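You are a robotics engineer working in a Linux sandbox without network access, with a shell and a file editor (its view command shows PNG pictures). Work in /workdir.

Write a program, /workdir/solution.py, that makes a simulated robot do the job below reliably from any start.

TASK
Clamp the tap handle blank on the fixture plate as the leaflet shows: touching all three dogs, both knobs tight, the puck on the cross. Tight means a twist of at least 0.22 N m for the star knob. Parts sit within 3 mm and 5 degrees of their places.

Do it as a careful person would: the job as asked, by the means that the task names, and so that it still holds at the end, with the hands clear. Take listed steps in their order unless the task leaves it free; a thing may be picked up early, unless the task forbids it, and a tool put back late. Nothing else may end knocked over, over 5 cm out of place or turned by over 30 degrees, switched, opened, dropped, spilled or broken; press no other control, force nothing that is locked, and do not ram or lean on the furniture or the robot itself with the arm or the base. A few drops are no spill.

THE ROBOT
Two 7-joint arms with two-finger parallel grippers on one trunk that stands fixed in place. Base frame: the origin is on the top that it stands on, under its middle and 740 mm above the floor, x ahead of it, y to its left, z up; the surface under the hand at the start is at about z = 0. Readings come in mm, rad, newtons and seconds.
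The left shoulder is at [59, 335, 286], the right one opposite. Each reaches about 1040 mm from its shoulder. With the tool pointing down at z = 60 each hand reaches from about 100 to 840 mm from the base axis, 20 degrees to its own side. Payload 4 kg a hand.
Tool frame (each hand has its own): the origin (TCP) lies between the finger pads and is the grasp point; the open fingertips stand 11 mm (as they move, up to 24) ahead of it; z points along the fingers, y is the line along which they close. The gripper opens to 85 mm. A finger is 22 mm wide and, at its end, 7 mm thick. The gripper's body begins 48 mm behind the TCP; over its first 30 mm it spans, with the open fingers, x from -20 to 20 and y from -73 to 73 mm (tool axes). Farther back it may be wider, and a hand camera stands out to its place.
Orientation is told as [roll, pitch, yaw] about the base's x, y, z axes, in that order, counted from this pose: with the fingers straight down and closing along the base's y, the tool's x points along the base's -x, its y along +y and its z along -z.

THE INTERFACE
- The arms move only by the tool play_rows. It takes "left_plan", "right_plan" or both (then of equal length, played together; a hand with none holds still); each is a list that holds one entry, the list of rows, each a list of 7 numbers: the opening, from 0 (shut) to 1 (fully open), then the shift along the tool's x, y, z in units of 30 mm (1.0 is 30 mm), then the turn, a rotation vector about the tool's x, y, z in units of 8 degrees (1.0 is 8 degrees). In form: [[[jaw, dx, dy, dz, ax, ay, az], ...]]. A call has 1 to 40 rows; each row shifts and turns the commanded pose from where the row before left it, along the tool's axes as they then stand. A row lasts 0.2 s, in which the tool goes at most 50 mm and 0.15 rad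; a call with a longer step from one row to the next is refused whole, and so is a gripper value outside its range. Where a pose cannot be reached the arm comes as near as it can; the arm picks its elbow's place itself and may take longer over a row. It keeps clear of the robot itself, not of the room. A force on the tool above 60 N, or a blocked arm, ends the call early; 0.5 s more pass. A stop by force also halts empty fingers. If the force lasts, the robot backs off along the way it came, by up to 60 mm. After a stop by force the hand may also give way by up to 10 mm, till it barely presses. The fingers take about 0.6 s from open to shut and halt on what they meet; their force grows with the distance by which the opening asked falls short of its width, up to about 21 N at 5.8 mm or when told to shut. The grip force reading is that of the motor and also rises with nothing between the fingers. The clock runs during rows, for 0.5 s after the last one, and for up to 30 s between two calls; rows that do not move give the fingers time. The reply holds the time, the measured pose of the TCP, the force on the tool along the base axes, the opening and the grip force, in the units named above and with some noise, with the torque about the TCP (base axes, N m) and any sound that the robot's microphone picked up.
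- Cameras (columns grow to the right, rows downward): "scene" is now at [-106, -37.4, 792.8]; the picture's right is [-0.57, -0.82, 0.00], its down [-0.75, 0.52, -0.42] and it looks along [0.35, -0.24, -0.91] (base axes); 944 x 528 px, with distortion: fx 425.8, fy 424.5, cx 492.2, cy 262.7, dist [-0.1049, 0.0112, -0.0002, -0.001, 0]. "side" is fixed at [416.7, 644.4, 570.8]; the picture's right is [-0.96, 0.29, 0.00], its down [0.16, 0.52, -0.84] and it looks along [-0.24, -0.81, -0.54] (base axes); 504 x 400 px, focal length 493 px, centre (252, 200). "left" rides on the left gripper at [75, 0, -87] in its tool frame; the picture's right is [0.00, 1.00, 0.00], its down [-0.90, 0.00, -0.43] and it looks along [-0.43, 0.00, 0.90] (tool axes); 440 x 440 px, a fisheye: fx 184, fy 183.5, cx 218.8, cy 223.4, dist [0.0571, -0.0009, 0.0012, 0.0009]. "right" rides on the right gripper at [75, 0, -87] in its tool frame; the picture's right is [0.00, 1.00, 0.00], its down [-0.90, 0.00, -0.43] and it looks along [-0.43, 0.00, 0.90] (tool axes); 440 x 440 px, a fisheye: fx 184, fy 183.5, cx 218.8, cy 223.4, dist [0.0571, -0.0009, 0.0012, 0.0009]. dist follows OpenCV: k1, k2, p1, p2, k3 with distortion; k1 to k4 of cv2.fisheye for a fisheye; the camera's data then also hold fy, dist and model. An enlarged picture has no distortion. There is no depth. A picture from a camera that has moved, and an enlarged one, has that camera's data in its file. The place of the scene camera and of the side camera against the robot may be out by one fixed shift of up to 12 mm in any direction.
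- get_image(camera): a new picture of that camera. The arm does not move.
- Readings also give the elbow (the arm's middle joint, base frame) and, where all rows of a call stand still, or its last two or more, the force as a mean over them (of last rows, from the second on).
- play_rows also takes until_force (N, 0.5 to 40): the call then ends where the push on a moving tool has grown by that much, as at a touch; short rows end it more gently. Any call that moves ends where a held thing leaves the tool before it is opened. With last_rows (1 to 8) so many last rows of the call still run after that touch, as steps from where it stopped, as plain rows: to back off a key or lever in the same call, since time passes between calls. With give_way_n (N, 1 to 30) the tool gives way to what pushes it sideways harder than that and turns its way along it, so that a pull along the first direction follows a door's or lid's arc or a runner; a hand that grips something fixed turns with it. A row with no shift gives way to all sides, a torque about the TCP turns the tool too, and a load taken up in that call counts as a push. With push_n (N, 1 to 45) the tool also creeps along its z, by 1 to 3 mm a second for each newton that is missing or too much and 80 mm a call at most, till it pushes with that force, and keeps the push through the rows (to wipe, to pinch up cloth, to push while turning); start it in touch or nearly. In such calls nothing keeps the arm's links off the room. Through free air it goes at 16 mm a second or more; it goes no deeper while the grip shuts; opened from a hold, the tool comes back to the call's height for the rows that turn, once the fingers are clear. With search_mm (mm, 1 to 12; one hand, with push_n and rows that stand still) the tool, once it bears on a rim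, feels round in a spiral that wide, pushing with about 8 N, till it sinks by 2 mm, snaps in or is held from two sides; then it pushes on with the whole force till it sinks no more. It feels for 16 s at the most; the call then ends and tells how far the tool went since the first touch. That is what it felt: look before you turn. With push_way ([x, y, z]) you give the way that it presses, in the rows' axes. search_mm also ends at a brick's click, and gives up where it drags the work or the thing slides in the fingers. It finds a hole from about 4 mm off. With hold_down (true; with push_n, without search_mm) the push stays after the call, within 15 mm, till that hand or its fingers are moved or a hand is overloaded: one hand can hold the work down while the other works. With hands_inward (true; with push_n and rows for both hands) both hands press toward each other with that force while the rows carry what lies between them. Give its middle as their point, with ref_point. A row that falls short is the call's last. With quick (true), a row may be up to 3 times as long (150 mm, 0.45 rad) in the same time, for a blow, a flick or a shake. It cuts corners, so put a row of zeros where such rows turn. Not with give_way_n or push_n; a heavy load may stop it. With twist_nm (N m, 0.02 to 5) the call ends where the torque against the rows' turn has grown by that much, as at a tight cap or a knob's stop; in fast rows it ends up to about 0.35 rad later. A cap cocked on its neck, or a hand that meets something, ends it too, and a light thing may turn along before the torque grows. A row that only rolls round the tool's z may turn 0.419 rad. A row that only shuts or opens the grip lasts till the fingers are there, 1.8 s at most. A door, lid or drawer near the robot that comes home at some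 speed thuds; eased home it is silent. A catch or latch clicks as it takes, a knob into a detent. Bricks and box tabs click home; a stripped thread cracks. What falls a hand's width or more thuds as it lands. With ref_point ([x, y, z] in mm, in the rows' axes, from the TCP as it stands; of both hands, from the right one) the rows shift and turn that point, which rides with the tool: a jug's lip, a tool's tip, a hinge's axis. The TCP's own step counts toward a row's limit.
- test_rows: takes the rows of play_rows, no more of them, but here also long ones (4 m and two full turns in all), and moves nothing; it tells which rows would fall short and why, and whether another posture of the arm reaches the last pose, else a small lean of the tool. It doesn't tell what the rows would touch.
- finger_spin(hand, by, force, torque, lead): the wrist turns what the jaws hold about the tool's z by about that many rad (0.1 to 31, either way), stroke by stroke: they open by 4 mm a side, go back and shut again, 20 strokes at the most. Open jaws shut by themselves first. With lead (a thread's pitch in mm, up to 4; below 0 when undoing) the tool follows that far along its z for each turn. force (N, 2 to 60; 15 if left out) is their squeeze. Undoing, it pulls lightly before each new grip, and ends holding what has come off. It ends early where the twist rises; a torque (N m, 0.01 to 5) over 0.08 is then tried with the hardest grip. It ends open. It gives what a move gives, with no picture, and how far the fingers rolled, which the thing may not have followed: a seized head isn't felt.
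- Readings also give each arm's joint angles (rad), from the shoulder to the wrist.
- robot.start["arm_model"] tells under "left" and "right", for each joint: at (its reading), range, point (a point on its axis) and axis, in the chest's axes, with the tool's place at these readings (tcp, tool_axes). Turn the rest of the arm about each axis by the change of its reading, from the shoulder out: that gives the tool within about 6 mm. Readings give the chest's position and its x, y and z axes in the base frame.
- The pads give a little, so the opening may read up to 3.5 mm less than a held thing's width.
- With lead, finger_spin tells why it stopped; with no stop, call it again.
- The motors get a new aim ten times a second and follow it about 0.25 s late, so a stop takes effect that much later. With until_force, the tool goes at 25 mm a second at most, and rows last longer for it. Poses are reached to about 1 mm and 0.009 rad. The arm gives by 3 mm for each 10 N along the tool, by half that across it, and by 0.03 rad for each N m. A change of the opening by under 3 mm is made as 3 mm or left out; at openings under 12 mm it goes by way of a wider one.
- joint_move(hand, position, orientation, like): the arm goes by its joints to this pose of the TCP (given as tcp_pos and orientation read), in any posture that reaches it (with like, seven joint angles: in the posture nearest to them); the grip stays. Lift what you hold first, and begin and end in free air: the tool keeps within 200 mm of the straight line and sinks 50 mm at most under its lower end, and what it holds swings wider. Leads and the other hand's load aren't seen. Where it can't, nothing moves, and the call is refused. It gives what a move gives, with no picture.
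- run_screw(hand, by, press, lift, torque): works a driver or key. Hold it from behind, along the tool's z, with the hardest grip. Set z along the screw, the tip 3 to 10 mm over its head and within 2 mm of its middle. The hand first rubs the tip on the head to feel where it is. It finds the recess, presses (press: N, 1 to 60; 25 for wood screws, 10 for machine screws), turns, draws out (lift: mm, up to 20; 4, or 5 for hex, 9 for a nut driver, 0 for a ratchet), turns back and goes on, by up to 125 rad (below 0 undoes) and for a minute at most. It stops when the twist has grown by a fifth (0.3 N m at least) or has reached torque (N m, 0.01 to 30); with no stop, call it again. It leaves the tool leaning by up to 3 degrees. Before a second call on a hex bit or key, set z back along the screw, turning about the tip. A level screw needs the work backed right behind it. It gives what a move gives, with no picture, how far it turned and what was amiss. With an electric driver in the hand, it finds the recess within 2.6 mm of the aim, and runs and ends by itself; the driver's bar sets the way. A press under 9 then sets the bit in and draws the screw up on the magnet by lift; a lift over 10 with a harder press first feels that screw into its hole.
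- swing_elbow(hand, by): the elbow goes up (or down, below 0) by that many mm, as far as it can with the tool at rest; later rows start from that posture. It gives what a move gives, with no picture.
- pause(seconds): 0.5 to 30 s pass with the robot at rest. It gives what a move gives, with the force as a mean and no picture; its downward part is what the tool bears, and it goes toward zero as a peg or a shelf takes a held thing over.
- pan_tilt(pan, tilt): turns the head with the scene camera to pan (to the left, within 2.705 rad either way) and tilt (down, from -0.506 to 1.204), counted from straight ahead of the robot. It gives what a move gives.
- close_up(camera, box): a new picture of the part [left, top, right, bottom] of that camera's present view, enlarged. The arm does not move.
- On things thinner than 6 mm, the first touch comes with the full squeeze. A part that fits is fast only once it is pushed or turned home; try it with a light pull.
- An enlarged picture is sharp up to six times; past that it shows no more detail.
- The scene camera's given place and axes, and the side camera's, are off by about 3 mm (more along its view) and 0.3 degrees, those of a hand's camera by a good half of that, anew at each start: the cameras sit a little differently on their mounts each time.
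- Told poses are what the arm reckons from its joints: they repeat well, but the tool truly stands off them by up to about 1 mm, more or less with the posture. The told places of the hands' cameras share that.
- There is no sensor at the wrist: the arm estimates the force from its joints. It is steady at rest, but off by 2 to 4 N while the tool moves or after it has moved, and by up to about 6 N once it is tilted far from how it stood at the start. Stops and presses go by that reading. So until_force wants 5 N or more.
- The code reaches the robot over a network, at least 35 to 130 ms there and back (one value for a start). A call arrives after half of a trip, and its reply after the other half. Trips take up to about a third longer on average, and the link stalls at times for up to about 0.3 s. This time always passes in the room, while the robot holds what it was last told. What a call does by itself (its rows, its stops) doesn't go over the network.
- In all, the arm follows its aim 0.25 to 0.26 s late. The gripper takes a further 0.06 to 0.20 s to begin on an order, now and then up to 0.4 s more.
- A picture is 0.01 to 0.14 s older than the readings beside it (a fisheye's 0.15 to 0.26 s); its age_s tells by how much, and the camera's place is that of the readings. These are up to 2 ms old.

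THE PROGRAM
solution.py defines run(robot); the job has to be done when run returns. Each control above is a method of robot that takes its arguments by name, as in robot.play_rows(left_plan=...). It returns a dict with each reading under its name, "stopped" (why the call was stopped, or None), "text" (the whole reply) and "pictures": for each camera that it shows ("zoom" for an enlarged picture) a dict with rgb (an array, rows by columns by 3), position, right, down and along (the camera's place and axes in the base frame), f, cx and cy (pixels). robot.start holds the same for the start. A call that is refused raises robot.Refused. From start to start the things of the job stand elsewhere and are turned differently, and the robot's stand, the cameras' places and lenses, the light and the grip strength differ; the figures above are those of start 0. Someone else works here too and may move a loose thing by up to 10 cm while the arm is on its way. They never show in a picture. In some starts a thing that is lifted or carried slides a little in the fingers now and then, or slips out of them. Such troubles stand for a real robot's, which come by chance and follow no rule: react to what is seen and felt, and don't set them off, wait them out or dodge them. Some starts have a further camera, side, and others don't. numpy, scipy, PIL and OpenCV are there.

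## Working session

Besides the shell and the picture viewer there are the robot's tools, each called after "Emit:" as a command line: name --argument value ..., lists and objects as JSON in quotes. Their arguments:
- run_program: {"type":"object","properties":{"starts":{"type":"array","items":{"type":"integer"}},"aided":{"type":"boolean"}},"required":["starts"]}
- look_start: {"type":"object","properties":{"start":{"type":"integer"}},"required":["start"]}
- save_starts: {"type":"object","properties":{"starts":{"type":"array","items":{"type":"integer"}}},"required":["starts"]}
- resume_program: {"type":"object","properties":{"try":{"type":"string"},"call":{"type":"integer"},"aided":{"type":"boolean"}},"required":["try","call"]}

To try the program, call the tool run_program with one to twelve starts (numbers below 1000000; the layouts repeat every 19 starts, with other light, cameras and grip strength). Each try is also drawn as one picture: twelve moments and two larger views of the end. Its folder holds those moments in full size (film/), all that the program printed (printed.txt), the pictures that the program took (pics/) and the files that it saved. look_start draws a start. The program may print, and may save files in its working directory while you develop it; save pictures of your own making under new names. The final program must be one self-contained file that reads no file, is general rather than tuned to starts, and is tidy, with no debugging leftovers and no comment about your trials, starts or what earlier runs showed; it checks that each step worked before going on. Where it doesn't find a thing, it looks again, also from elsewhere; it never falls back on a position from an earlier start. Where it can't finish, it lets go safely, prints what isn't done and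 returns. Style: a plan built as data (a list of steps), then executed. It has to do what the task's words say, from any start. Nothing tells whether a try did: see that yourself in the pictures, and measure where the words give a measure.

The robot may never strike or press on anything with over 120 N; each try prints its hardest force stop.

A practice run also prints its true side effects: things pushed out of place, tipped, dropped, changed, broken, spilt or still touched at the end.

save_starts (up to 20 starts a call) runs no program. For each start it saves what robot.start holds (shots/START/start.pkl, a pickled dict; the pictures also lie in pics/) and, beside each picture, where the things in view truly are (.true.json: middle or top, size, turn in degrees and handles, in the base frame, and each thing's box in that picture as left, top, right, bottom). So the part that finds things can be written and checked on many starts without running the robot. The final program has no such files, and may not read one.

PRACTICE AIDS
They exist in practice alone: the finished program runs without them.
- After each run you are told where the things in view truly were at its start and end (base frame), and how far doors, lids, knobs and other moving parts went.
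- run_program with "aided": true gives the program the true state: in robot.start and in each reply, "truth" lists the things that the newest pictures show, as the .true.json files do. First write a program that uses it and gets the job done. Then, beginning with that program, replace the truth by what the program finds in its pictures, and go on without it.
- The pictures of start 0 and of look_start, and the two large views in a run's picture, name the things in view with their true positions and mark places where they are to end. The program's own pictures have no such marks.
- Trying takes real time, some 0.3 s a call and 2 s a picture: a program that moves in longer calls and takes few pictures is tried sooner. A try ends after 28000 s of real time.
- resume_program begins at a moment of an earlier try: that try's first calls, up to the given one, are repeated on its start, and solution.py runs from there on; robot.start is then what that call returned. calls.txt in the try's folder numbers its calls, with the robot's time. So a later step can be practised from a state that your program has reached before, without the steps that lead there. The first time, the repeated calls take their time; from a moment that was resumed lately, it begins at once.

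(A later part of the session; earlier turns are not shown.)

```bash
cd /workdir; cat src/p8*.py | head -420
```

```text
# ---------------------------------------------------------------- the steps of the job

@dataclass(frozen=True, eq=False)
class Step:
    """What to do, with which kind of thing, and where: in the plate's frame, whose z = 0 is the table."""
    action: str
    kind: str
    place: tuple = (0, 0, 0)
    heading: float = 0.0

    @property
    def pose(self):
        return shift(*self.place) @ turn(Z, self.heading)

    def __str__(self):
        return f'{self.action} the {self.kind} at {self.place[:2]}'


ENTRY = {'dog': 13.5, 'post': 13.5, 'bar': 20.0}  # how far a part slides into its hole or onto its stud
SHORT_OF_DOGS = (6, -4, 0)  # where long parts are set down, to be pushed home afterwards
PLAY = {'strip': 25, 'blank': 25, 'puck': 1.55}  # how far from its place a part may be seen; 6 in a hole or on a stud
MAX_GAP = 0.5  # between the blank and a dog
FLUSH = PLATE_TOP + 3  # the height of fingertips that bear on both the strip and the blank
SHOVES = [((-125, 18), 0), ((24, -27.5), 90), ((125, 0), 180)]  # where on a long part, and toward which heading
STUD_TOP, THREAD_PITCH = 70.0, 1.25
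HALTING_TWIST, BITING_TWIST, FINAL_TWIST = 0.25, 0.12, 0.32  # N m
PARKING_SPOTS = [(22.5, -42.5), (-22.5, -42.5), (0, -74), (0, -36), (22.5, -76), (-22.5, -76),
                 (135, -42.5), (-135, -42.5)]
PARKING_RESTS = {  # pegs are laid down; a puck or knob that is let go of at a slant falls upright
    'dog': attitudes((90,), 45), 'post': attitudes((90,), 45), 'bar': turn(Z, np.array([0, 180, 90, 270.0])),
    'puck': attitudes((0, 20, 38, 55, 90, 180), 90), 'knob': attitudes((0, 20, 38, 55, 90, 180), 90),
}
BAR_SLANTS = [  # a bar that has tumbled over is stood on one of its lower edges, from where it falls flat
    shift(*edge) @ turn(axis, degrees) @ shift(*-edge)
    for edge, axis, degrees in ((-12 * Y, X, 45.0), (12 * Y, X, -45.0), (-56 * X, Y, -74.0), (47 * X, Y, 74.0))
]


class Worker:
    """Carries the steps out. Whether a part is in its place is always judged by where it was last seen."""

    def __init__(self, cell, plan):
        self.cell, self.world, self.plan = cell, cell.world, plan
        self.scout = Scout(cell)
        self.finished = set()  # the steps whose result can't be told from a part's place
        self.tries = Counter()
        self.allowance = np.zeros(3)  # no hole guides the puck, so its aim makes up for an earlier miss

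    # the state of the job

    def place_of(self, step):
        return self.world.plate.pose @ step.pose

    def occupant(self, step):
        """The part that sits at a step's place, or None."""
        play = PLAY.get(step.kind, 6) + (0.15 * self.tries[step] if step.kind == 'puck' else 0)
        for thing in self.world.all(step.kind):
            x, y, z = origin(inverse(self.place_of(step)) @ thing.pose)
            askew = apart(alike(thing.kind, thing.pose), self.place_of(step))[1].min()
            if np.hypot(x, y) < play and -3.5 < z < (10.5 if step.kind == 'knob' else 3.5) \
                    and tilt(thing.pose) < (8 if step.kind == 'dog' else 4) and (is_round(step.kind) or askew < 13):
                return thing
        return None

    def open_places(self, kind):
        return [step for step in self.plan if (step.action, step.kind) == ('put', kind) and not self.is_done(step)]

    def loose(self):
        placed = [self.occupant(step) for step in self.plan if step.action == 'put']
        return [thing for thing in self.world.things if thing.kind in PARTS and thing not in placed]

    def is_done(self, step):
        return self.occupant(step) is not None if step.action == 'put' else step in self.finished

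    def gaps(self, step):
        """How far the blank is from each of the three dogs."""
        dog_steps = [other for other in self.plan if other.kind == 'dog']
        for dog_step in dog_steps:
            self.occupant(dog_step).pose = self.place_of(dog_step)
        return np.array([self.scout.gap(self.occupant(step), self.occupant(dog_step)) for dog_step in dog_steps])

    # handling

    def approach(self, move):
        """Brings the fingers down at a thing, after a last look at it; tells the pose that they are meant to have."""
        arm, thing = move.arm, move.thing
        grip = inverse(thing.pose) @ move.start @ move.grip
        self.cell.make_way_for(arm)
        arm.opening = move.opening
        arm.travel(backed_off(thing.pose @ grip, arm.balls()))
        if thing is self.world.plate:
            self.scout.follow_plate(arm.camera.look(origin(thing.pose @ grip), 110))
        else:
            self.last_look(arm.camera, thing)
        goal = thing.pose @ grip
        if not arm.can_follow(goal, shift(z=15) @ goal):
            arm.out_of_reach.append(goal)
            arm.fail(goal, f'the {arm.side} hand cannot get at the {thing.kind} this way')
        if arm.feel(goal @ shift(z=-25)) > 4 or arm.feel(goal) > 3:
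            if thing.kind in PARTS:
                self.world.forget(thing)
            arm.fail(goal, f'the fingers met something on their way to the {thing.kind}')
        return goal

    def last_look(self, camera, thing):
        before, along = thing.centre, thing.pose[:3, 0]
        toward_end = np.sign((origin(camera.pose) - before) @ along) * max(0, SOLIDS[thing.kind][0].half_x - 60)
        view = camera.look(before + toward_end * along, close_half_width(thing.kind) - abs(toward_end) / 2)
        self.scout.review([view], thing)
        if self.world.lost or norm(thing.centre - before) > 3.5:
            raise Trouble(f'something has moved at the {thing.kind}')

    def reach(self, grips):
        """Brings the fingers of a hand down at a point of the plate; tells the arm and the pose it is meant to have."""
        plate = self.world.plate
        arms = self.cell.arms_for(origin(plate.pose @ grips.tools[0]))
        move = cheapest(plan_move(arm, plate, grips, room=0) for arm in arms)
        if move is None:
            raise Trouble('there is no room for the fingers on the plate')
        return move.arm, self.approach(move)

    def shove(self, thing, step, spot, facing):
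        """Pushes the strip and what lies on it with the edge of the shut fingers, to a little past their place."""
        place, way = self.place_of(step), turn(Z, facing)[:3, 0]
        off = origin(inverse(place) @ thing.pose @ shift(*spot) - shift(*spot))
        stroke = 7 + max(0, -off @ way)
        start = np.r_[np.add(step.place[:2], spot), FLUSH] - (11 + stroke) * way
        arm, pose = self.reach(grips_at(start, facing))
        arm.feel(shift(*(stroke + 2) * place[:3, :3] @ way) @ pose, force=8)
        thing.pose = place @ shift(*(off - (off @ way) * way))
        arm.go(pose)
        self.withdraw(arm)

    def pinch(self, point, facing, width):
        """Shuts the fingers at a point of the plate and opens them again, which squares what lies between them."""
        arm, pose = self.reach(grips_at(point, facing, width, width + 22))
        arm.settle(pose)
        arm.shut(width)
        squared = abs(arm.width - width) < 4
        arm.set_opening(width + 12)
        self.withdraw(arm)
        if not squared:
            raise Trouble('the fingers did not close on what they were to square')

    def shut_on(self, move):
        arm = move.arm
        arm.shut(move.grips.width)
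        if not (move.grips.width - 4.5 if move.grips.exact else 6) < arm.width < move.grips.width + 4.5:
            arm.fail(arm.pose, f'the fingers closed to {arm.width:.0f} mm, not on the {move.thing.kind}')

    def pick(self, move):
        arm, thing = move.arm, move.thing
        start = inverse(thing.pose) @ move.start
        self.approach(move)
        x, _, z = origin(inverse(arm.pose) @ thing.pose @ start) - origin(inverse(move.grip))
        self.world.forget(thing)
        self.shut_on(move)
        self.world.lost.remove(thing)
        self.finished -= {step for step in self.finished if (step.action, step.kind) == ('snug', thing.kind)}
        arm.held, arm.hold, arm.held_width = thing, shift(x, 0, z) @ inverse(move.grip), move.grips.width
        if arm.feel(shift(z=15) @ arm.pose, force=12) > 5:
            arm.give_up_load()
            arm.fail(arm.pose, f'the {thing.kind} is stuck')
        self.leave(arm, shift(z=[8, max(15, HIGH - lowest(arm.pose, arm.balls()))]) @ arm.pose)

    def check_hold(self, arm):
        """Looks whether the load has slid or turned in the fingers."""
        kind, tool = arm.held.kind, arm.pose
        resting = Thing(kind, tool @ arm.hold)
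        point = origin(tool @ shift(x=100, z=15)) if kind in ('strip', 'blank') else resting.centre
        views = [arm.camera.look(point, min(70, EXTENT[kind] + 5))]
        freedom = np.zeros((4, 6))
        freedom[:3, :3], freedom[3, 3:] = tool[:3, :3].T, tool[:3, 1]
        rated = []
        for drop, swing, turns in [(0, 0, False), *itertools.product((0, 4, 8), (0, -12, 12), [True])]:
            pose = shift(z=-drop) @ tool @ shift(z=15) @ turn(Y, swing) @ shift(z=-15) @ arm.hold
            thing = fit(Thing(kind, pose), views, freedom[:3 + turns])
            rated.append((support(thing, views)[0] * (1 if turns else 1.2), thing))
        score, thing = best_of(rated)
        aside = (thing.centre - resting.centre) @ tool[:3, 1]
        hold = shift(y=-aside) @ inverse(tool) @ thing.pose
        distance, degrees = apart(hold, arm.hold)
        if score > 0.3 and (distance > 4 or degrees > 3):
            arm.hold = hold

    def aim(self, arm, target, entry=0):
        """Carries the load to right above the target; tells the tool's pose that brings it there."""
        plate, balls = self.world.plate, arm.balls()
        on_plate = inverse(plate.pose) @ target
        goal = target @ inverse(arm.hold)
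        arm.travel(shift(z=max(entry + 15, HIGH - lowest(goal, balls))) @ goal)
        self.check_hold(arm)
        view = arm.camera.look(origin(target), 110)
        view.cover_things([Thing(arm.held.kind, arm.pose @ arm.hold)])
        self.scout.follow_plate(view)
        goal = plate.pose @ on_plate @ inverse(arm.hold)
        arm.go(shift(z=origin(arm.pose - goal)[2]) @ goal)
        return goal

    def lower(self, arm, target, entry=0):
        """Carries the load over the target and lowers it; tells how far above the target it came to rest."""
        goal = self.aim(arm, target, entry)
        if arm.feel(shift(z=entry + 6) @ goal) < 4:
            arm.go(shift(z=entry + 4) @ goal)
            arm.feel(goal, beyond=-4 * Z, force=6)
        return origin(arm.pose - goal)[2]

    def feel_for_hole(self, arm):
        """Presses down and feels round till the load sinks; tells how far it sank."""
        before = arm.pose
        arm.play([arm.row()] * 3, push_n=10, search_mm=4, push_way=arm.own_axes(-Z))
        return origin(before - arm.pose)[2]

    def start_thread(self, arm):
        """Turns a knob on by a good quarter and pulls at it; tells whether its stud holds it."""
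        arm.roll(100, THREAD_PITCH)
        turned = arm.pose
        arm.play(arm.rows([shift(z=6) @ turned], step=2) + [arm.row()], until_force=9)
        if origin(arm.pose - turned)[2] < 2.5:
            return True
        arm.feel(turned, force=6)
        arm.roll(-100, THREAD_PITCH)
        return False

    def seat(self, arm, target):
        """Brings the load to where it can be let go of at the target; tells whether it got there."""
        entry = ENTRY.get(arm.held.kind, 0)
        left = self.lower(arm, target, entry)
        if arm.held.kind == 'knob':
            return left < 8 and (self.start_thread(arm) or self.feel_for_hole(arm) < 6 and self.start_thread(arm))
        if entry and 3 < left < entry + 5:
            left -= self.feel_for_hole(arm)
        return left < max(4, entry - 6)

    def release(self, arm):
        """Lets go of the load, draws the hand back and looks at where the thing has come to lie."""
        thing = arm.give_up_load()
        arm.set_opening(arm.held_width + FINGER_ROOM)
        self.withdraw(arm)
        upright = tilt(thing.pose) < 10
        seen = self.scout.inspect(levelled(thing) if upright else thing, expected=upright)
        if seen:
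            self.world.lost.remove(thing)
        return seen

    def leave(self, arm, path):
        """Moves a hand off by two poses, and away from the robot's body if that bars the way."""
        if arm.body_clearance(path).min() < 15 and not arm.can_follow(*path):
            away = min((origin(arm.pose - part.pose) * [1, 1, 0] for part in self.cell.trunk), key=norm)
            path = shift(*np.outer(unit(away), [6, 30])) @ path
        arm.go(*path)

    def withdraw(self, arm):
        """Draws a hand back along its fingers, if they are low or round something."""
        room = self.world.distance_to_things(origin(arm.pose @ shift(z=20)), self.world.lost)
        if lowest(arm.pose, arm.balls()) < HIGH - 5 or room < 5:
            self.leave(arm, np.array([arm.pose @ shift(z=-20), backed_off(arm.pose, arm.balls())]))

    def target_of(self, step):
        """Where a step's part is set down."""
        offsets = {'strip': SHORT_OF_DOGS, 'blank': SHORT_OF_DOGS, 'puck': self.allowance,
                   'knob': (0, 0, STUD_TOP - 1 - step.place[2])}
        return self.place_of(step) @ shift(*offsets.get(step.kind, ()))

    def direct_move(self, thing, step):
        """A move that brings a part straight to its place; a knob is held upright, so that it can be turned."""
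        grips, roll = (grips_across('knob', 0), 120) if thing.kind == 'knob' else (plain_grips(thing.kind), 0)
        target = self.target_of(step)
        arms = self.cell.arms_for((thing.centre + origin(target)) / 2)
        return cheapest(plan_move(arm, thing, grips, target, roll=roll) for arm in arms)

    def is_free(self, kind, pose, things, room):
        balls = carry_balls(pose, balls_of(kind))
        return (World(things).distance_to_things(balls[:, :3]) - balls[:, 3]).min() > room

    def parking_poses(self, thing):
        """Poses in which a part can be left on spots of the plate that are free and stay so, the best first."""
        others = [other for other in self.world.things if other is not thing and other is not self.world.plate]
        others += [Thing(kind, self.target_of(step))
                   for kind in PARTS if kind != thing.kind for step in self.open_places(kind)]
        for rest in PARKING_RESTS.get(thing.kind, ()):
            rest = rest @ shift(*-Thing(thing.kind, np.eye(4)).centre)
            rest = shift(z=PLATE_TOP - Thing(thing.kind, rest).bottom) @ rest
            poses = (self.world.plate.pose @ shift(*spot) @ rest for spot in PARKING_SPOTS)
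            yield from itertools.islice((pose for pose in poses if self.is_free(thing.kind, pose, others, 12)), 2)

    def parking_move(self, thing, last_resort):
        """A move that leaves a part where it is easier to take for its own step; or None."""
        step = self.open_places(thing.kind)[0]
        takes = (plan_move(arm, thing, grips) for arm in self.cell.arms for grips in all_grips(thing.kind, last_resort))
        takes = sorted(filter(None, takes), key=lambda take: take.cost)
        slants = BAR_SLANTS if thing.kind == 'bar' and tilt(thing.pose) > 60 else [np.eye(4)]
        best = None
        for pose in self.parking_poses(thing) if takes else ():
            good_enough = takes[0].cost + 5
            final = tilt(pose) < 1 or thing.kind in ENTRY  # the part stays so, and is taken on from there
            stuck = final and self.direct_move(Thing(thing.kind, pose), step) is None
            moves = (plan_move(take.arm, thing, take.grips, pose @ slant) for take in takes for slant in slants)
            if not (stuck and best) and (move := cheapest(moves, good_enough)):
                move.cost += 50 * stuck
                best = cheapest([best, move], good_enough)
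                if best.cost < good_enough or not final:
                    break
        return best

    def choose(self, things, step):
        """The move for a step; of the last two parts of a kind it leaves one that can be brought to the other place."""
        things = sorted(things, key=lambda thing: round(tilt(thing.pose) / 20))
        moves = (self.direct_move(thing, step) for thing in things)
        if len(things) == 2 and step.kind in ('bar', 'knob'):
            moves = list(moves)
            for move in filter(None, moves):
                other = things[things[0] is move.thing]
                move.cost += 10 * (self.direct_move(other, self.open_places(step.kind)[1]) is None)
        return cheapest(moves)

    def park_one(self, things):
        """Moves the first of these things that can be moved to a parking spot."""
        move = next(filter(None, (self.parking_move(thing, last) for last in (False, True) for thing in things)), None)
        if move is None:
            self.world.forget(things[0])
            raise Trouble(f'there is no way to take the {things[0].kind}')
        self.pick(move)
        self.lower(move.arm, move.target)
        self.release(move.arm)

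    # actions

    def survey(self, step):
        self.scout.survey(pan=(-0.1, 0.15, -0.35)[self.tries[step] % 3])
        self.finished.add(step)

    def put(self, step):
        loose = self.loose()
        things = [thing for thing in loose if thing.kind == step.kind]
        in_the_way = [thing for thing in loose if thing not in things
                      and not self.is_free(step.kind, self.target_of(step), [thing], 5)]
        if in_the_way:
            return self.park_one(in_the_way)
        move = self.choose(things, step)
        if move is None:
            near = [other for other in loose if min(norm(other.centre - thing.centre) for thing in things) < 70]
            return self.park_one(sorted(near, key=lambda thing: thing.kind != step.kind))
        arm = move.arm
        self.pick(move)
        for _ in range(3):
            if self.seat(arm, move.target):
                break
            arm.go(shift(z=max(5, HIGH - lowest(arm.pose, arm.balls()))) @ arm.pose)
        else:
            arm.fail(arm.pose, f'the {step.kind} does not go into its place')
        seen = self.release(arm)
        if seen and step.kind == 'puck' and apart(seen.pose, self.place_of(step))[0] < 5:
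            self.allowance -= origin(inverse(self.place_of(step)) @ seen.pose) * [0.7, 0.7, 0]

    def snug(self, step):
        """Looks whether a long part is at the dogs, and pushes it there if it is not.

        The dogs sit loosely and would lean if the blank were pushed against them. The strip meets them at their feet,
        so the fingers always bear on both parts, and leave the blank flush with the strip.
        """
        thing, leeway = self.occupant(step), 0.1 * self.tries[step]
        near = self.scout.locate(thing, step.pose)[0] < 1.5 + 2 * leeway
        wide = near and step.kind == 'blank' and self.gaps(step) > MAX_GAP + leeway
        if near and not np.any(wide):
            return self.finished.add(step)
        for spot, facing in SHOVES if near and wide[0] and leeway else SHOVES[1:]:
            self.shove(thing, step, spot, facing)
        self.pinch((22, step.place[1] + 1.2, FLUSH), 90, WIDTHS[step.kind])

    def square(self, step):
        """Looks whether a bar lies square to the blank, and turns it by its heel if it does not."""
        if self.scout.locate(self.occupant(step), step.pose)[1] < 2.5:
            return self.finished.add(step)
        self.pinch(origin(step.pose @ shift(-44, 0, 2)), 0, WIDTHS['bar'])

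    def look_again(self, thing, expected):
        self.world.things.remove(thing)
        found = self.scout.inspect(Thing(thing.kind, expected), expected=True)
        if not found:
            self.world.lost.append(thing)
        return found

    def reach_knob(self, step):
        """Brings the fingers down round a knob; tells the move and by how many degrees the hand can then roll."""
        knob = self.occupant(step)
        for stroke in (240, 180, 120, 60):
            if move := cheapest(plan_move(arm, knob, grips_across('knob', 0), room=13, roll=stroke)
                                for arm in self.cell.arms_for(knob.centre)):
                self.approach(move)
                return move, stroke
        raise Trouble('there is no room to turn the knob')

    def loosen(self, step):
        self.finished.discard(step)
        move, stroke = self.reach_knob(step)
        for _ in range(-(-180 // stroke)):
            move.arm.roll(stroke)
            self.shut_on(move)
            move.arm.roll(-stroke, THREAD_PITCH)
            move.arm.set_opening(move.opening)
        self.withdraw(move.arm)

    def measure_twist(self, move):
        """Turns a gripped knob on a little and lets go; tells the twist that it took, by the fall in torque."""
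        arm = move.arm
        arm.roll(8, THREAD_PITCH, step=2.1)
        strained = arm.torque_at_rest()
        arm.set_opening(move.opening)
        return (arm.torque_at_rest() - strained) @ arm.pose[:3, 2]

    def tighten(self, step):
        """Screws a knob down, stroke by stroke, and from where it bites in small turns whose twist is measured.

        The torque is only estimated while the arm moves, so a halted stroke is no proof that the knob is tight.
        """
        move, stroke = self.reach_knob(step)
        arm, knob, twists, halted, tight = move.arm, move.thing, [0.0] * 3, False, False
        first = heading(arm.pose)
```

```bash
cd /workdir; sed -n 420,480p src/p8*.py; cat src/p9*.py; cat src/p2*.py
```

```text
        def turned():
            return (first - heading(arm.pose) + 30) % 360 - 30

        for _ in range(30 + 12 * 360 // stroke):
            self.shut_on(move)
            if halted or twists[-1] > BITING_TWIST:
                twists, halted = [*twists[1:], self.measure_twist(move)], False
            else:
                halted = arm.roll(stroke - turned(), THREAD_PITCH, twist_nm=HALTING_TWIST)
                arm.set_opening(move.opening)
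            if tight := np.mean(twists) > FINAL_TWIST:
                break
            if turned() > stroke - 5:
                arm.roll(-stroke)
        expected = shift(*origin(self.place_of(step))) @ turn(Z, heading(arm.pose @ inverse(move.grip)))
        self.withdraw(arm)
        knob = self.look_again(knob, expected)
        if not (tight and knob and abs(origin(knob.pose - expected)[2]) < 3):
            raise Trouble('the knob is not tight on its bar')
        self.finished.add(step)

    def verify(self, step):
        """Measures whether the clamped blank still touches the dogs; if not, the clamping is undone to be done over."""
        blank, leeway = self.occupant(step), 0.2 * self.tries[step]
        if self.scout.locate(blank, step.pose)[0] < 2.5 + leeway and (self.gaps(step) < 2 * MAX_GAP + leeway).all():
            blank.pose = self.place_of(step)
            return self.finished.add(step)
        self.finished -= {other for other in self.plan if other.action == 'square' or other.kind == 'blank'}
        for other in self.plan:
            if other.action == 'tighten':
                self.loosen(other)

    def check(self, step):
        """Draws the hands clear and looks once more at all the parts."""
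        self.scout.review(self.scout.overview()[1])
        if not self.world.lost:
            self.finished.add(step)

    def recover(self):
        """After trouble: sets down what is held, opens the fingers and draws the hands back."""
        for arm in self.cell.arms:
            if arm.held:
                self.put_aside(arm)
            elif arm.opening == 0:
                arm.set_opening(arm.width + FINGER_ROOM)
            self.withdraw(arm)

    def put_aside(self, arm):
        thing = arm.held
        if lowest(arm.pose, arm.balls()) > HIGH - 25:
            grips = Grips(arm.held_width, inverse(arm.hold)[None], np.zeros(1))
            poses = itertools.chain(self.parking_poses(thing), [thing.pose])
            move = next(filter(None, (plan_move(arm, thing, grips, pose) for pose in poses)), None)
            if move:
                self.lower(arm, move.target)
            else:
                arm.feel(shift(z=-lowest(arm.pose, arm.balls())) @ arm.pose)
        self.release(arm)


# ---------------------------------------------------------------- the plan

STOCK_PLACE = (-2.4, 34.9)  # the middle of a long part that touches all three dogs
PLAN = [
    Step('survey', 'plate'),
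    *(Step('put', 'dog', (*hole, 18)) for hole in ((-135, 25), (-45, 70), (90, 70))),
    Step('put', 'strip', (*STOCK_PLACE, 18)),
    Step('snug', 'strip', (*STOCK_PLACE, 18)),
    Step('put', 'blank', (*STOCK_PLACE, 26)),
    Step('snug', 'blank', (*STOCK_PLACE, 26)),
    *(Step('put', 'post', (u, -65, 18)) for u, _ in STUDS),
    *(Step('put', 'bar', (*stud, 50), heading=90) for stud in STUDS),
    *(Step('put', 'knob', (*stud, 62)) for stud in STUDS),
    Step('snug', 'blank', (*STOCK_PLACE, 26)),
    *(Step('square', 'bar', (*stud, 50), heading=90) for stud in STUDS),
    *(Step('tighten', 'knob', (*stud, 62)) for stud in STUDS),
    Step('verify', 'blank', (*STOCK_PLACE, 26)),
    Step('put', 'puck', (*STOCK_PLACE, 50)),
    Step('check', 'plate'),
]
MAX_TRIES = 12


def run(robot):
    worker, troubled = Worker(Cell(robot), PLAN), False

    def undone():
        return [step for step in PLAN if not worker.is_done(step)]

    while undone() and max(worker.tries.values(), default=0) < MAX_TRIES:
        step = undone()[0]
        try:
            worker.recover()
            if step.action != 'survey':
                if troubled:
                    worker.scout.check_plate()
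                worker.scout.take_stock()
                step = undone()[0]
            getattr(worker, step.action)(step)
            troubled = False
        except Exception as trouble:  # whatever it was, the next round begins by making the hands safe
            print(f'Trouble with "{step}": {trouble}')
            troubled = True
        worker.tries[step] += 1
    try:
        worker.recover()
        worker.cell.make_way_for(None)
    except (Trouble, robot.Refused) as trouble:
        print(f'Trouble on the way to rest: {trouble}')
    print('Not done: ' + '; '.join(map(str, undone())) if undone() else 'The blank is clamped.')
# ---------------------------------------------------------------- the things of the job

@dataclass(frozen=True)
class Solid:
    """An upright prism: a box or, if round, a cylinder, which may have lobes. A box may slope down to its nose."""
    x: float
    y: float
    half_x: float
    half_y: float
    low: float
    high: float
    round: bool = False
    colour: str = ''
    lobe_depth: float = 0.0
    bevel: float = 0.0
    nose: tuple = (0.0, 0.0)  # length and drop of the slope


def box(length, width, low, high, x=0.0, y=0.0, **looks):
    return Solid(x, y, length / 2, width / 2, low, high, **looks)


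def rod(diameter, low, high, x=0.0, y=0.0, **looks):
    return Solid(x, y, diameter / 2, diameter / 2, low, high, True, **looks)


def circle(diameter, x, y, z, lobe_depth=0.0):
    around = np.linspace(0, 2 * np.pi, 49)
    radius = diameter / 2 - lobe_depth * np.sin(3 * around) ** 2
    return np.c_[x + radius * np.cos(around), y + radius * np.sin(around), np.full(49, z)]


PLATE_TOP = 18.0
STUDS = [(-90, -20), (90, -20)]
HOLES = [(u, v) for u in range(-135, 136, 45) for v in (-65, -20, 25, 70) if (u, v) not in STUDS]
FIXTURES = ('plate', 'board', 'leaflet')
PARTS = {'blank': 1, 'strip': 1, 'bar': 2, 'puck': 1, 'dog': 3, 'knob': 2, 'post': 2}  # how many there are of each
SYMMETRY = {'plate': 360, 'blank': 180, 'strip': 180, 'bar': 360, 'puck': 15, 'dog': 15, 'knob': 60, 'post': 15}
WIDTHS = {'blank': 55, 'strip': 55, 'bar': 24, 'puck': 30, 'dog': 16, 'knob': 37.5, 'post': 22}  # between the fingers

SOLIDS = {
    'plate': [box(320, 180, 0, PLATE_TOP)] + [rod(8, PLATE_TOP, 70, *stud) for stud in STUDS],
    'board': [box(230, 200, 0, 12, colour='plywood'), box(40, 170, 12, 28, -80, 0), box(40, 110, 12, 28, -10, 30),
              rod(7, 12, 22, 70, -28), rod(7, 12, 22, 70, 52)],
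    'leaflet': [box(308, 420, -2, 0, 154)],
    'dog': [rod(16, 0, 22, colour='brass', bevel=0.3), rod(9.5, -13.5, 0, colour='brass')],
    'post': [rod(22, 0, 32, colour='grey', bevel=0.2), rod(9.5, -13.5, 0, colour='grey')],
    'knob': [rod(41.8, 11.5, 23, colour='grey', lobe_depth=5, bevel=0.5), rod(18, 0, 11.5)],
    'puck': [rod(30, 0, 12, colour='blue', bevel=0.2), rod(24.7, 12, 16)],
    'strip': [box(250, 55, 0, 8, colour='fibreboard')],
    'blank': [box(250, 55, 0, 24, colour='walnut')],
    'bar': [box(103, 24, 0, 12, -4.5, colour='red', nose=(17, 9))],
    'column': [rod(94, 0, 345)],
    'guard': [rod(112, 0, 345)],  # the room that the robot keeps free round a column
    'mast': [rod(110, 0, 55), box(170, 76, 50, 120, -15), rod(84, 110, 900, -55)],
    'link': [rod(112, -56, 56)],
}
MARKS = {  # lines that show on a thing's upper side or, at z = 0, on its underside
    'plate': [circle(10, *hole, PLATE_TOP) for hole in HOLES],
    'board': [circle(10.5, *hole, 28) for hole in ((-80, -60), (-80, 0), (-80, 60), (-10, 0), (-10, 60))],
    'blank': [circle(diameter, 0, 0, 24) for diameter in (36.8, 40.2)],
    'bar': [circle(9.6, 0, 0, 12), circle(9.6, 0, 0, 0), np.array([[30, -12, 12], [30, 12, 12]])],
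}
FACES = {  # the height and the colour of an upper and a lower face
    'puck': [(16, 'steel'), (0, 'blue')], 'knob': [(23, 'grey'), (0, 'brass')],
}
EXTENT = {kind: max(np.hypot(abs(s.x) + s.half_x, abs(s.y) + s.half_y) for s in solids) + 20
          for kind, solids in SOLIDS.items()}


def is_round(kind):
    return SOLIDS[kind][0].round


def attitudes(tilts, step=360, spins=(0,)):
    """Ways to stand or lie: spun about the own axis, then tilted toward azimuths a step apart."""
    tilts, azimuths, spins = grid(tilts, np.arange(0, 360, step), spins)
    return (turn(Z, azimuths) @ turn(Y, tilts) @ turn(Z, spins))[(tilts % 180 > 0) | (azimuths == 0)]


@dataclass(eq=False)
class Thing:
    kind: str
    pose: np.ndarray

    @property
    def centre(self):
        solid = SOLIDS[self.kind][0]
        return (self.pose @ [solid.x, solid.y, (solid.low + solid.high) / 2, 1])[:3]

    @property
    def bottom(self):
        return carry(self.pose, rim_points(self.kind))[:, 2].min()

    def turn_by(self, vector):
        """Turns the thing about its centre by a rotation vector (rad)."""
        self.pose = frame(spin(vector), self.centre) @ shift(*-self.centre) @ self.pose


def solid_distance(solid, points):
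    """The signed distance from a solid of points given in its thing's frame."""
    def outside(a, b):
        return np.sqrt(np.maximum(a, 0) ** 2 + np.maximum(b, 0) ** 2) + np.minimum(np.maximum(a, b), 0)

    x, y, z = points[..., 0] - solid.x, points[..., 1] - solid.y, points[..., 2]
    if solid.round:
        side = np.sqrt(x * x + y * y) - solid.half_x
        if solid.lobe_depth:
            side += solid.lobe_depth * np.sin(3 * np.arctan2(y, x)) ** 2
    else:
        side = outside(np.abs(x) - solid.half_x, np.abs(y) - solid.half_y)
    nose, drop = solid.nose
    top = solid.high - drop * np.clip((x - solid.half_x) / nose + 1, 0, 1) if nose else solid.high
    return outside(side, np.maximum(solid.low - z, z - top))


@functools.cache
def rims_of(solid):
    """The closed upper and lower outline of a solid."""
    if solid.round:
        rims = (solid.half_x - solid.bevel, solid.high - solid.bevel / 2), (solid.half_x, solid.low)
        return tuple(circle(2 * radius, solid.x, solid.y, z, solid.lobe_depth) for radius, z in rims)
    x, y, (nose, drop) = solid.half_x, solid.half_y, solid.nose
    side = [(-x, y, 0), (x - nose, y, 0), (x, y, -drop)] if nose else [(-x, y, 0), (x, y, 0)]
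    upper = np.array([*(np.array(side) * [1, -1, 1]), *side[::-1], (-x, -y, 0)]) + [solid.x, solid.y, solid.high]
    return upper, upper * [1, 1, 0] + solid.low * Z


def rim_points(kind):
    return np.vstack([rim for solid in SOLIDS[kind] for rim in rims_of(solid)])


@functools.cache
def balls_of(kind):
    """Balls (x, y, z, radius) that fill a thing."""
    balls = []
    for solid in SOLIDS[kind]:
        half = np.array([solid.half_x, solid.half_y, (solid.high - solid.low) / 2])
        radius = min(half.min(), 8)
        spans = [np.linspace(radius - h, h - radius, int(np.ceil((h - radius) / 7)) + 1) for h in half]
        points = np.stack(grid(*spans), -1)
        if solid.round:
            points[:, :2] = unit(points[:, :2]) * np.abs(points[:, :2]).max(1, keepdims=True)
        balls += [[*point, radius] for point in points + [solid.x, solid.y, (solid.high + solid.low) / 2]]
    return np.array(balls)


def carry_balls(pose, balls):
    return np.c_[carry(pose, balls[:, :3]), balls[:, 3]]


def fingertip(opening):
    """How far the fingertips stand ahead of the TCP."""
    return np.sqrt(57.1 ** 2 - (opening / 2 - 5) ** 2) - 32.9


def gripper_balls(opening):
    """Balls (x, y, z, radius) that fill the gripper, in the tool frame; the first eight are the fingertips' corners."""
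    tip, half = fingertip(opening), opening / 2
    knuckle, crank = np.array([half + 21.5, tip - 55]), np.array([52.5 + opening / 14, -66 - opening / 4.5])
    finger = [(x, half + y, tip, 0) for x in (-11, 11) for y in (0, 7)]
    finger += [(x, half + 3.5, tip - z, 3.5) for x in (-7.5, 0, 7.5) for z in (3.5, 9, 15, 22, 29, 36)]
    finger += [(x, half + 7, tip - z, 6.5) for x in (-4.5, 4.5) for z in (13, 22, 31)]
    finger += [(0, half + 10, tip - 41, 11)]
    finger += [(x, half + 8, tip - 51, 9.5) for x in (-8, 8)]
    finger += [(x, *point, 10) for x in (-9.5, 9.5) for point in np.linspace(knuckle, crank, 4)]
    balls = [(x, side * y, z, radius) for x, y, z, radius in finger for side in (1, -1)]
    balls += [(0, y, z, 21) for y in (-20, 0, 20) for z in (-68, -88)]
    balls += [(0, 0, -118, 40), (0, 0, -145, 40), (-38, 0, -98, 20), (-38, 0, -114, 20), (52, 0, -105, 18),
              (83, 0, -100, 24)]
    balls += [(57, y, -155, 27) for y in (-28, 0, 28)] + [(0, 0, z, 46) for z in (-185, -225, -265, -310)]
    return np.array(balls, float)


def lowest(poses, balls):
    """The height of the lowest point of balls that ride with the poses."""
    heights = (poses[..., 2, :3] @ ball[:3] - ball[3] for ball in balls)
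    return functools.reduce(np.minimum, heights) + poses[..., 2, 3]


class World:
    """What is known to stand on the table. Beyond the area of the job the hands keep high."""

    def __init__(self, things=()):
        self.things = list(things)
        self.lost = []  # things that are no longer where they were last known to be
        self.area = None

    def all(self, kind):
        return [thing for thing in self.things if thing.kind == kind]

    @property
    def plate(self):
        return self.all('plate')[0]

    def add(self, thing):
        self.things.append(thing)
        if thing.kind != 'leaflet':
            places = carry(thing.pose, np.vstack(rims_of(SOLIDS[thing.kind][0])))[:, :2]
            corners = np.vstack([places - 100, places + 100, *(() if self.area is None else self.area)])
            self.area = corners.min(0), corners.max(0)

    def forget(self, thing):
        self.things.remove(thing)
        self.lost.append(thing)

    def without(self, thing):
        return World(other for other in self.things if other is not thing)

    def missing(self, kind):
        return PARTS[kind] - len(self.all(kind))

    def distance_to_limits(self, points, floor):
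        """The distance of points from a floor over the table and from the limits that the hands keep within."""
        x, y, z = np.moveaxis(points, -1, 0)
        if self.area is None:
            above = z - 270
        else:
            inside = np.minimum(points[..., :2] - self.area[0], self.area[1] - points[..., :2]).min(-1)
            above = np.minimum(z - floor, np.maximum(inside, z - 170))
        return np.minimum(above, np.minimum(640 - x, 830 - np.abs(y)))

    def distance_to_things(self, points, others=(), ignore=()):
        """The distance of points from the nearest thing, up to 70 mm."""
        flat = points.reshape(-1, 3)
        nearest = np.full(len(flat), 70.0)
        bounds = flat[:, :2].min(0), flat[:, :2].max(0)
        for thing in [*self.things, *others]:
            place = origin(thing.pose)[:2]
            if thing in ignore or norm(place - np.clip(place, *bounds)) > EXTENT[thing.kind] + 70:
                continue
            local = carry(inverse(thing.pose), flat)
            for solid in SOLIDS[thing.kind]:
                near = np.flatnonzero((np.abs(local[:, 0] - solid.x) < solid.half_x + 70)
                                      & (np.abs(local[:, 1] - solid.y) < solid.half_y + 70)
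                                      & (local[:, 2] < solid.high + 70))
                nearest[near] = np.minimum(nearest[near], solid_distance(solid, local[near]))
        return nearest.reshape(points.shape[:-1])

    def distance(self, points, others=(), ignore=(), floor=0.0):
        return np.minimum(self.distance_to_limits(points, floor), self.distance_to_things(points, others, ignore))
```

```bash
cd /workdir; cat src/p7*.py; tail -5 runs/069_start246/calls.txt | cut -c1-200; ls runs/069_start246/pics | tail -8; ls runs/069_start246/film
```

```text
# ---------------------------------------------------------------- the robot as a whole

class Cell:
    """The robot, with what it knows of the table. One arm works at a time; the other rests at its side."""

    def __init__(self, robot):
        self.robot, self.reply = robot, robot.start
        self.world = World()
        self.arms = [Arm(self, side, robot.start) for side in ('left', 'right')]
        for arm in self.arms:
            arm.camera = Camera(self, arm.side, robot.start['pictures'][arm.side], arm)
        self.scene = Camera(self, 'scene', robot.start['pictures']['scene'])
        self.mast = Thing('mast', np.eye(4))
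        self.trunk = [self.mast] + [arm.column for arm in self.arms]

    def call(self, control, **arguments):
        self.reply = getattr(self.robot, control)(**arguments)

    def make_way_for(self, arm):
        """Brings the other arm, or both, to rest."""
        for other in self.arms:
            if other is not arm and not other.resting:
                other.travel(other.rest)

    def arms_for(self, point):
        """The arms, the handier one for a place first."""
        return sorted(self.arms, key=lambda arm: norm((point - arm.shoulder)[:2]) + 450 * arm.resting)

    def turn_head(self, pan):
        self.call('pan_tilt', pan=pan, tilt=1.2)
        self.scene.mount = picture_pose(self.robot.get_image(camera='scene')['pictures']['scene'])

    def view_from_elsewhere(self, arm, point, half_width, earlier=(), height=None, yaw=None, sides=range(0, 360, 30)):
        """Brings a hand's camera over the point, well away from the earlier views, and takes a picture."""
        self.make_way_for(arm)
        height = height or max(160 + 0.4 * half_width, 1.75 * half_width)
        yaws = np.r_[heading(arm.pose @ DOWN), np.arange(0, 360, 30.0)] if yaw is None else [yaw]
        slant, azimuth, yaws, lean, rise = grid([0.3, 0.5, 0.7], np.radians(sides), yaws,
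                                                [0, 15, 30, -15], [0, 40, 110])
        eyes = point + (height + rise)[:, None] * np.c_[slant * np.cos(azimuth), slant * np.sin(azimuth), 1 + 0 * slant]
        poses = frame(np.eye(3), eyes) @ turn(unit(np.cross(Z, point - arm.shoulder)), lean) @ turn(Z, yaws) @ DOWN
        poses = poses @ shift(*-origin(arm.camera.mount))
        off_axis = angle((poses @ arm.camera.mount)[:, :3, 2], point - eyes)
        cost = np.maximum(arm.effort(poses), apart(poses, arm.pose)[0] / 200)
        cost += 2 * slant ** 2 + np.abs(lean) / 30 + rise / 20 + np.where(off_axis < 35, (off_axis / 25) ** 2, np.inf)
        for view in earlier:
            cost[angle(eyes - point, view.eye - point) < 30] = np.inf
        balls = arm.balls()
        for index in np.argsort(cost)[:min(400, np.isfinite(cost).sum())]:
            sight = np.linspace(eyes[index], point, 20)[2:-4]
            in_the_way = norm(sight[:, None] - carry(poses[index], balls[:, :3])) - balls[:, 3]
            if (in_the_way.min(1) > np.linspace(3, 20, len(sight))).all() \
                    and arm.clearance(poses[index], balls, floor=HIGH - 18) > 18 \
                    and self.world.distance_to_things(sight, self.trunk).min() > 0:
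                path = arm.route(poses[index])
                if path:
                    arm.go(*path)
                    return arm.camera.look(point, half_width)
        return None


def close_half_width(kind):
    return max(50, EXTENT[kind] - 8)


class Scout:
    """Finds the things, and keeps the knowledge of them up to date."""

    def __init__(self, cell):
        self.cell, self.world = cell, cell.world
        self.unused_overview = None
        self.standard = 1.0  # lowered a little by each search that was in vain

    def overview(self, pan=-0.1):
        """With the arms out of the way: a wide view of the table, and sharper views of its parts."""
        self.cell.make_way_for(None)
        self.cell.turn_head(pan)
        wide = [self.cell.scene.look([330, -100, 0], 720)]
        sharp = [self.cell.scene.look([x, y, 15], 235) for x in (165, 385) for y in (220, -130, -480)]
        links = [link for arm in self.cell.arms for link in arm.at_rest]
        for view in wide + sharp:
            view.cover_things(self.cell.trunk + links + self.world.all('leaflet'))
        return wide, sharp

    def find_fixture(self, kind, wide, sharp):
        wide = [view.without(self.world.things) for view in wide]
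        views, freedom, flips = (wide, SLIDING, [0]) if kind == 'leaflet' else (sharp, LEVEL, [0, 180])
        rated = []
        for guess in sightings(kind, wide)[:3]:
            fit(guess, wide, SLIDING, off=10)
            for flip in flips:
                thing = fit(Thing(kind, guess.pose @ turn(Z, flip)), views, freedom, off=8)
                rated.append((support(thing, views)[0], thing))
        score, thing = best_of(rated)
        if score < CONFIRMED:
            raise Trouble(f'the {kind} was not found')
        return thing

    def survey(self, pan):
        """Finds the plate, the pin board and the leaflet, and trues the cameras on the plate."""
        self.world.things.clear()
        wide, sharp = self.overview(pan)
        for kind in FIXTURES:
            self.world.add(self.find_fixture(kind, wide, sharp))
        plate, scene = self.world.plate, self.cell.scene
        as_seen = plate.pose
        plate.pose = shift(z=-as_seen[2, 3]) @ as_seen
        for arm in self.cell.arms:
            views = self.calibration_views(arm, origin(plate.pose) + PLATE_TOP * Z)
            place = origin(plate.pose)[:2]
            plate.pose = search('plate', views, [turn(Z, heading(plate.pose))], place - 20, place + 20, [9], 2, 1)[0][1]
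            calibrate(plate, views)
            if support(plate, views)[0] < CONFIRMED:
                raise Trouble(f'the {arm.side} camera does not make out the plate')
        change = plate.pose @ inverse(as_seen)
        scene.correction = inverse(scene.mount) @ change @ scene.mount @ scene.correction
        calibrate(plate, sharp + views)
        for thing, views in zip(self.world.things[1:], (sharp, wide)):
            thing.pose = change @ thing.pose
            thing.pose[2, 3] = 0
            fit(thing, views, SLIDING, off=8)
        for view in wide + sharp:
            view.cover_things(self.world.all('leaflet'))
        self.unused_overview = wide, sharp

    def calibration_views(self, arm, point):
        facing = np.degrees(np.arctan2(*(arm.shoulder - point)[1::-1]))
        views = [self.cell.view_from_elsewhere(arm, point, 120, height=200, yaw=facing + yaw) for yaw in (-70, 0, 70)]
        if not any(views):
            raise Trouble(f'the {arm.side} camera finds no place to look at the plate from')
        return list(filter(None, views))

    def hand_view(self, point, half_width, **choices):
        """A view of a place by whichever hand can take it, in a list."""
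        views = (self.cell.view_from_elsewhere(arm, point, half_width, **choices) for arm in self.cell.arms_for(point))
        return list(itertools.islice(filter(None, views), 1))

    def searches(self):
        """Views to look for missing things in, from the likeliest places on: for large things and for small ones."""
        last_place = self.world.lost[-1].centre if self.world.lost else np.array([300.0, 0, 20])
        while self.world.lost:
            thing = self.world.lost.pop()
            if self.world.missing(thing.kind):
                views = self.hand_view(np.r_[thing.centre[:2], 20], min(220, 100 + EXTENT[thing.kind]))
                yield views, views
        (wide, sharp), self.unused_overview = self.unused_overview or self.overview(), None
        if any(self.world.missing(kind) for kind in PARTS if not is_round(kind)):
            wide = wide + self.hand_view(self.cell.arms[1].shoulder * [1, 1, 0] + [235, -150, 20], 220)
        yield wide, sharp
        places = np.stack(grid([170, 400], [-560, -310, -60, 190, 440], [20]), -1)
        for place in sorted(places, key=lambda place: norm(place - last_place)):
            views = self.hand_view(place, 160)
            yield views, views

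    def take_stock(self):
        """Makes sure that the place of every part is known."""
        for thing in list(self.world.lost):
            if self.world.missing(thing.kind) and self.inspect(thing, expected=True):
                self.world.lost.remove(thing)
        searches, inspected = self.searches(), []
        while any(map(self.world.missing, PARTS)):
            large, small = next(searches, (None, None))
            if large is None:
                self.standard *= 0.88
                raise Trouble('not found: ' + ', '.join(filter(self.world.missing, PARTS)))
            for kind in filter(self.world.missing, PARTS):
                views = [view.without(self.world.things) for view in (small if is_round(kind) else large)]
                guesses = [guess for guess in sightings(kind, views, self.world) if not self.is_taken(guess)]
                for guess in guesses[:self.world.missing(kind) + 2]:
                    known = any(other.kind == kind and norm(other.centre - guess.centre) < 8 for other in inspected)
                    if self.world.missing(kind) and not known:
                        inspected.append(guess)
                        self.inspect(guess)
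        self.world.lost.clear()
        self.standard = 1.0

    def is_taken(self, thing):
        """Whether a known part is where this one is thought to be."""
        return any(norm(thing.centre - other.centre) < 11 for other in self.world.things if other.kind in PARTS)

    def inspect(self, guess, expected=False):
        """Looks at a place from two sides, and takes in the thing if it is there."""
        half_width, views = close_half_width(guess.kind), []
        for arm in self.cell.arms_for(guess.centre):
            while len(views) < 2 and (view := self.cell.view_from_elsewhere(arm, guess.centre, half_width, views)):
                views.append(view)
        if len(views) < 2:
            return None
        thing = fit(copy.copy(guess), views, LEVEL, self.world)
        score = support(thing, views, self.world)[0] * expected
        if score < CONVINCING:
            other_score, other = identify(guess, [view.without(self.world.things) for view in views], self.world)
            if other_score > max(1.2 * score, MISTAKABLE.get(guess.kind, CONFIRMED) * self.standard):
                thing = other
            elif score < 0.3:
                return None
        if self.is_taken(thing):
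            return None
        if thing.kind in ('dog', 'post'):
            thing = right_way_round(thing, views, self.world)
        if thing.bottom < 4 and self.world.distance_to_things(thing.centre * [1, 1, 0] + Z) > 0:
            sight = views[0].eye + views[1].eye - 2 * thing.centre
            thing.pose = shift(*-thing.bottom * sight / sight[2]) @ thing.pose  # it lies on the bare table
        self.world.add(thing)
        for blank in self.world.all('blank') if thing.kind == 'puck' else ():
            self.refer_to_cross(thing, blank, views)
        return thing

    def refer_to_cross(self, puck, blank, views):
        """If the puck stands near the cross, measures its place by the ring round the cross, view by view."""
        top = SOLIDS['blank'][0].high
        x, y, z = origin(inverse(blank.pose) @ puck.pose)
        if np.hypot(x, y) < 8 and abs(z - top) < 4 and tilt(puck.pose) < 4:
            puck.pose = blank.pose @ shift(x, y, top)
            seen = ([fit(copy.copy(thing), [view], SLIDING, self.world.without(thing), off=3).pose
                     for thing in (blank, puck)] for view in views)
            puck.pose = blank.pose @ shift(*np.mean([origin(inverse(under) @ over) for under, over in seen], 0))

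    def follow_plate(self, view, guesses=()):
        """Corrects the place of the plate, and with it that of all that stands on it, if a view shows it well."""
        plate, others = self.world.plate, self.world.without(self.world.plate)
        fits = [fit(copy.copy(guess), [view], SLIDING, others, off) for guess in (plate, *guesses) for off in (2, 8)]
        score, seen = best_of((support(seen, [view], others)[0], seen) for seen in fits)
        needed = min(0.25 + 0.04 * apart(seen.pose, plate.pose)[0], 0.36)  # the more, the larger the correction
        if score < needed or angle(view.pose[:3, 2], -Z) > 55:
            return
        before, plate.pose = inverse(plate.pose), seen.pose
        for thing in others.things:
            foot = carry(before, thing.centre[None] * [1, 1, 0]) + Z
            if thing.kind in PARTS and solid_distance(SOLIDS['plate'][0], foot) < 0:
                thing.pose = plate.pose @ before @ thing.pose

    def check_plate(self):
        """Looks whether the plate has been moved, by up to a hand's width."""
        plate = self.world.plate
        place, rests = origin(plate.pose)[:2], turn(Z, heading(plate.pose) + np.arange(-30, 31, 2.0))
        for view in self.hand_view(plate.centre, 180):
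            found = search('plate', [view], rests, place - 110, place + 110, [9], 3, 1)[:3]
            self.follow_plate(view, [Thing('plate', pose) for _, pose in found])

    def locate(self, thing, place):
        """Finds a flat part anew that lies near its place on the plate; tells how far off it is, in mm and degrees."""
        views = self.hand_view(thing.centre, close_half_width(thing.kind))
        if views:
            self.follow_plate(views[0])
            place = self.world.plate.pose @ place
            centre, rests = Thing(thing.kind, place).centre, turn(Z, heading(place) + np.arange(-12, 13.0))
            thing.pose = search(thing.kind, views, rests, centre[:2] - 25, centre[:2] + 25, centre[2:], 1.5, 1)[0][1]
            if support(fit(thing, views, SLIDING, self.world), views, self.world)[0] > 0.2:
                return apart(thing.pose, place)
        self.world.forget(thing)
        raise Trouble(f'the {thing.kind} is not to be seen at its place')

    def gap(self, part, dog):
        """Measures in a close view along a long part's side how far it is from the top of a dog, which may lean."""
        x, y, _ = origin(inverse(part.pose) @ dog.pose)
        outward = np.sign(y) * Y if abs(x) < SOLIDS[part.kind][0].half_x else np.sign(x) * X
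        along = heading(part.pose) + 90 * outward[0]
        views = self.hand_view(dog.centre - 14 * part.pose[:3, :3] @ outward, 42, sides=(along, along + 180))
        if not views:
            raise Trouble('there is no place to look at the dogs from')
        seen = [fit(copy.copy(thing), views, SLIDING, self.world.without(thing)) for thing in (part, dog)]
        place = origin(inverse(seen[0].pose) @ seen[1].pose) * [1, 1, 0] + Z
        return solid_distance(SOLIDS[part.kind][0], place[None])[0] - WIDTHS['dog'] / 2

    def review(self, views, thing=None):
        """Forgets the parts that are missing from views, and corrects the place of the one that they are aimed at."""
        for part in [other for other in self.world.things if other.kind in PARTS]:
            others = self.world.without(part)
            if part is thing:
                fit(part, views, SLIDING, others)
            score, share = support(part, views, others)
            if share > 0.7 and score < 0.3:
                nearby = fit(copy.copy(part), views, SLIDING, others, off=3)
                if part is thing or support(nearby, views, others)[0] < 0.2:
                    self.world.forget(part)


244 406.7 s play_rows
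245 406.7 s close_up
246 408.5 s play_rows
247 408.6 s close_up
248 411.1 s play_rows
279_zoom.json
279_zoom.png
281_zoom.json
281_zoom.png
283_zoom.json
283_zoom.png
285_zoom.json
285_zoom.png
00_0s.png
01_29s.png
02_48s.png
03_71s.png
04_101s.png
05_120s.png
06_153s.png
07_180s.png
08_226s.png
09_288s.png
10_340s.png
11_411s.png
```

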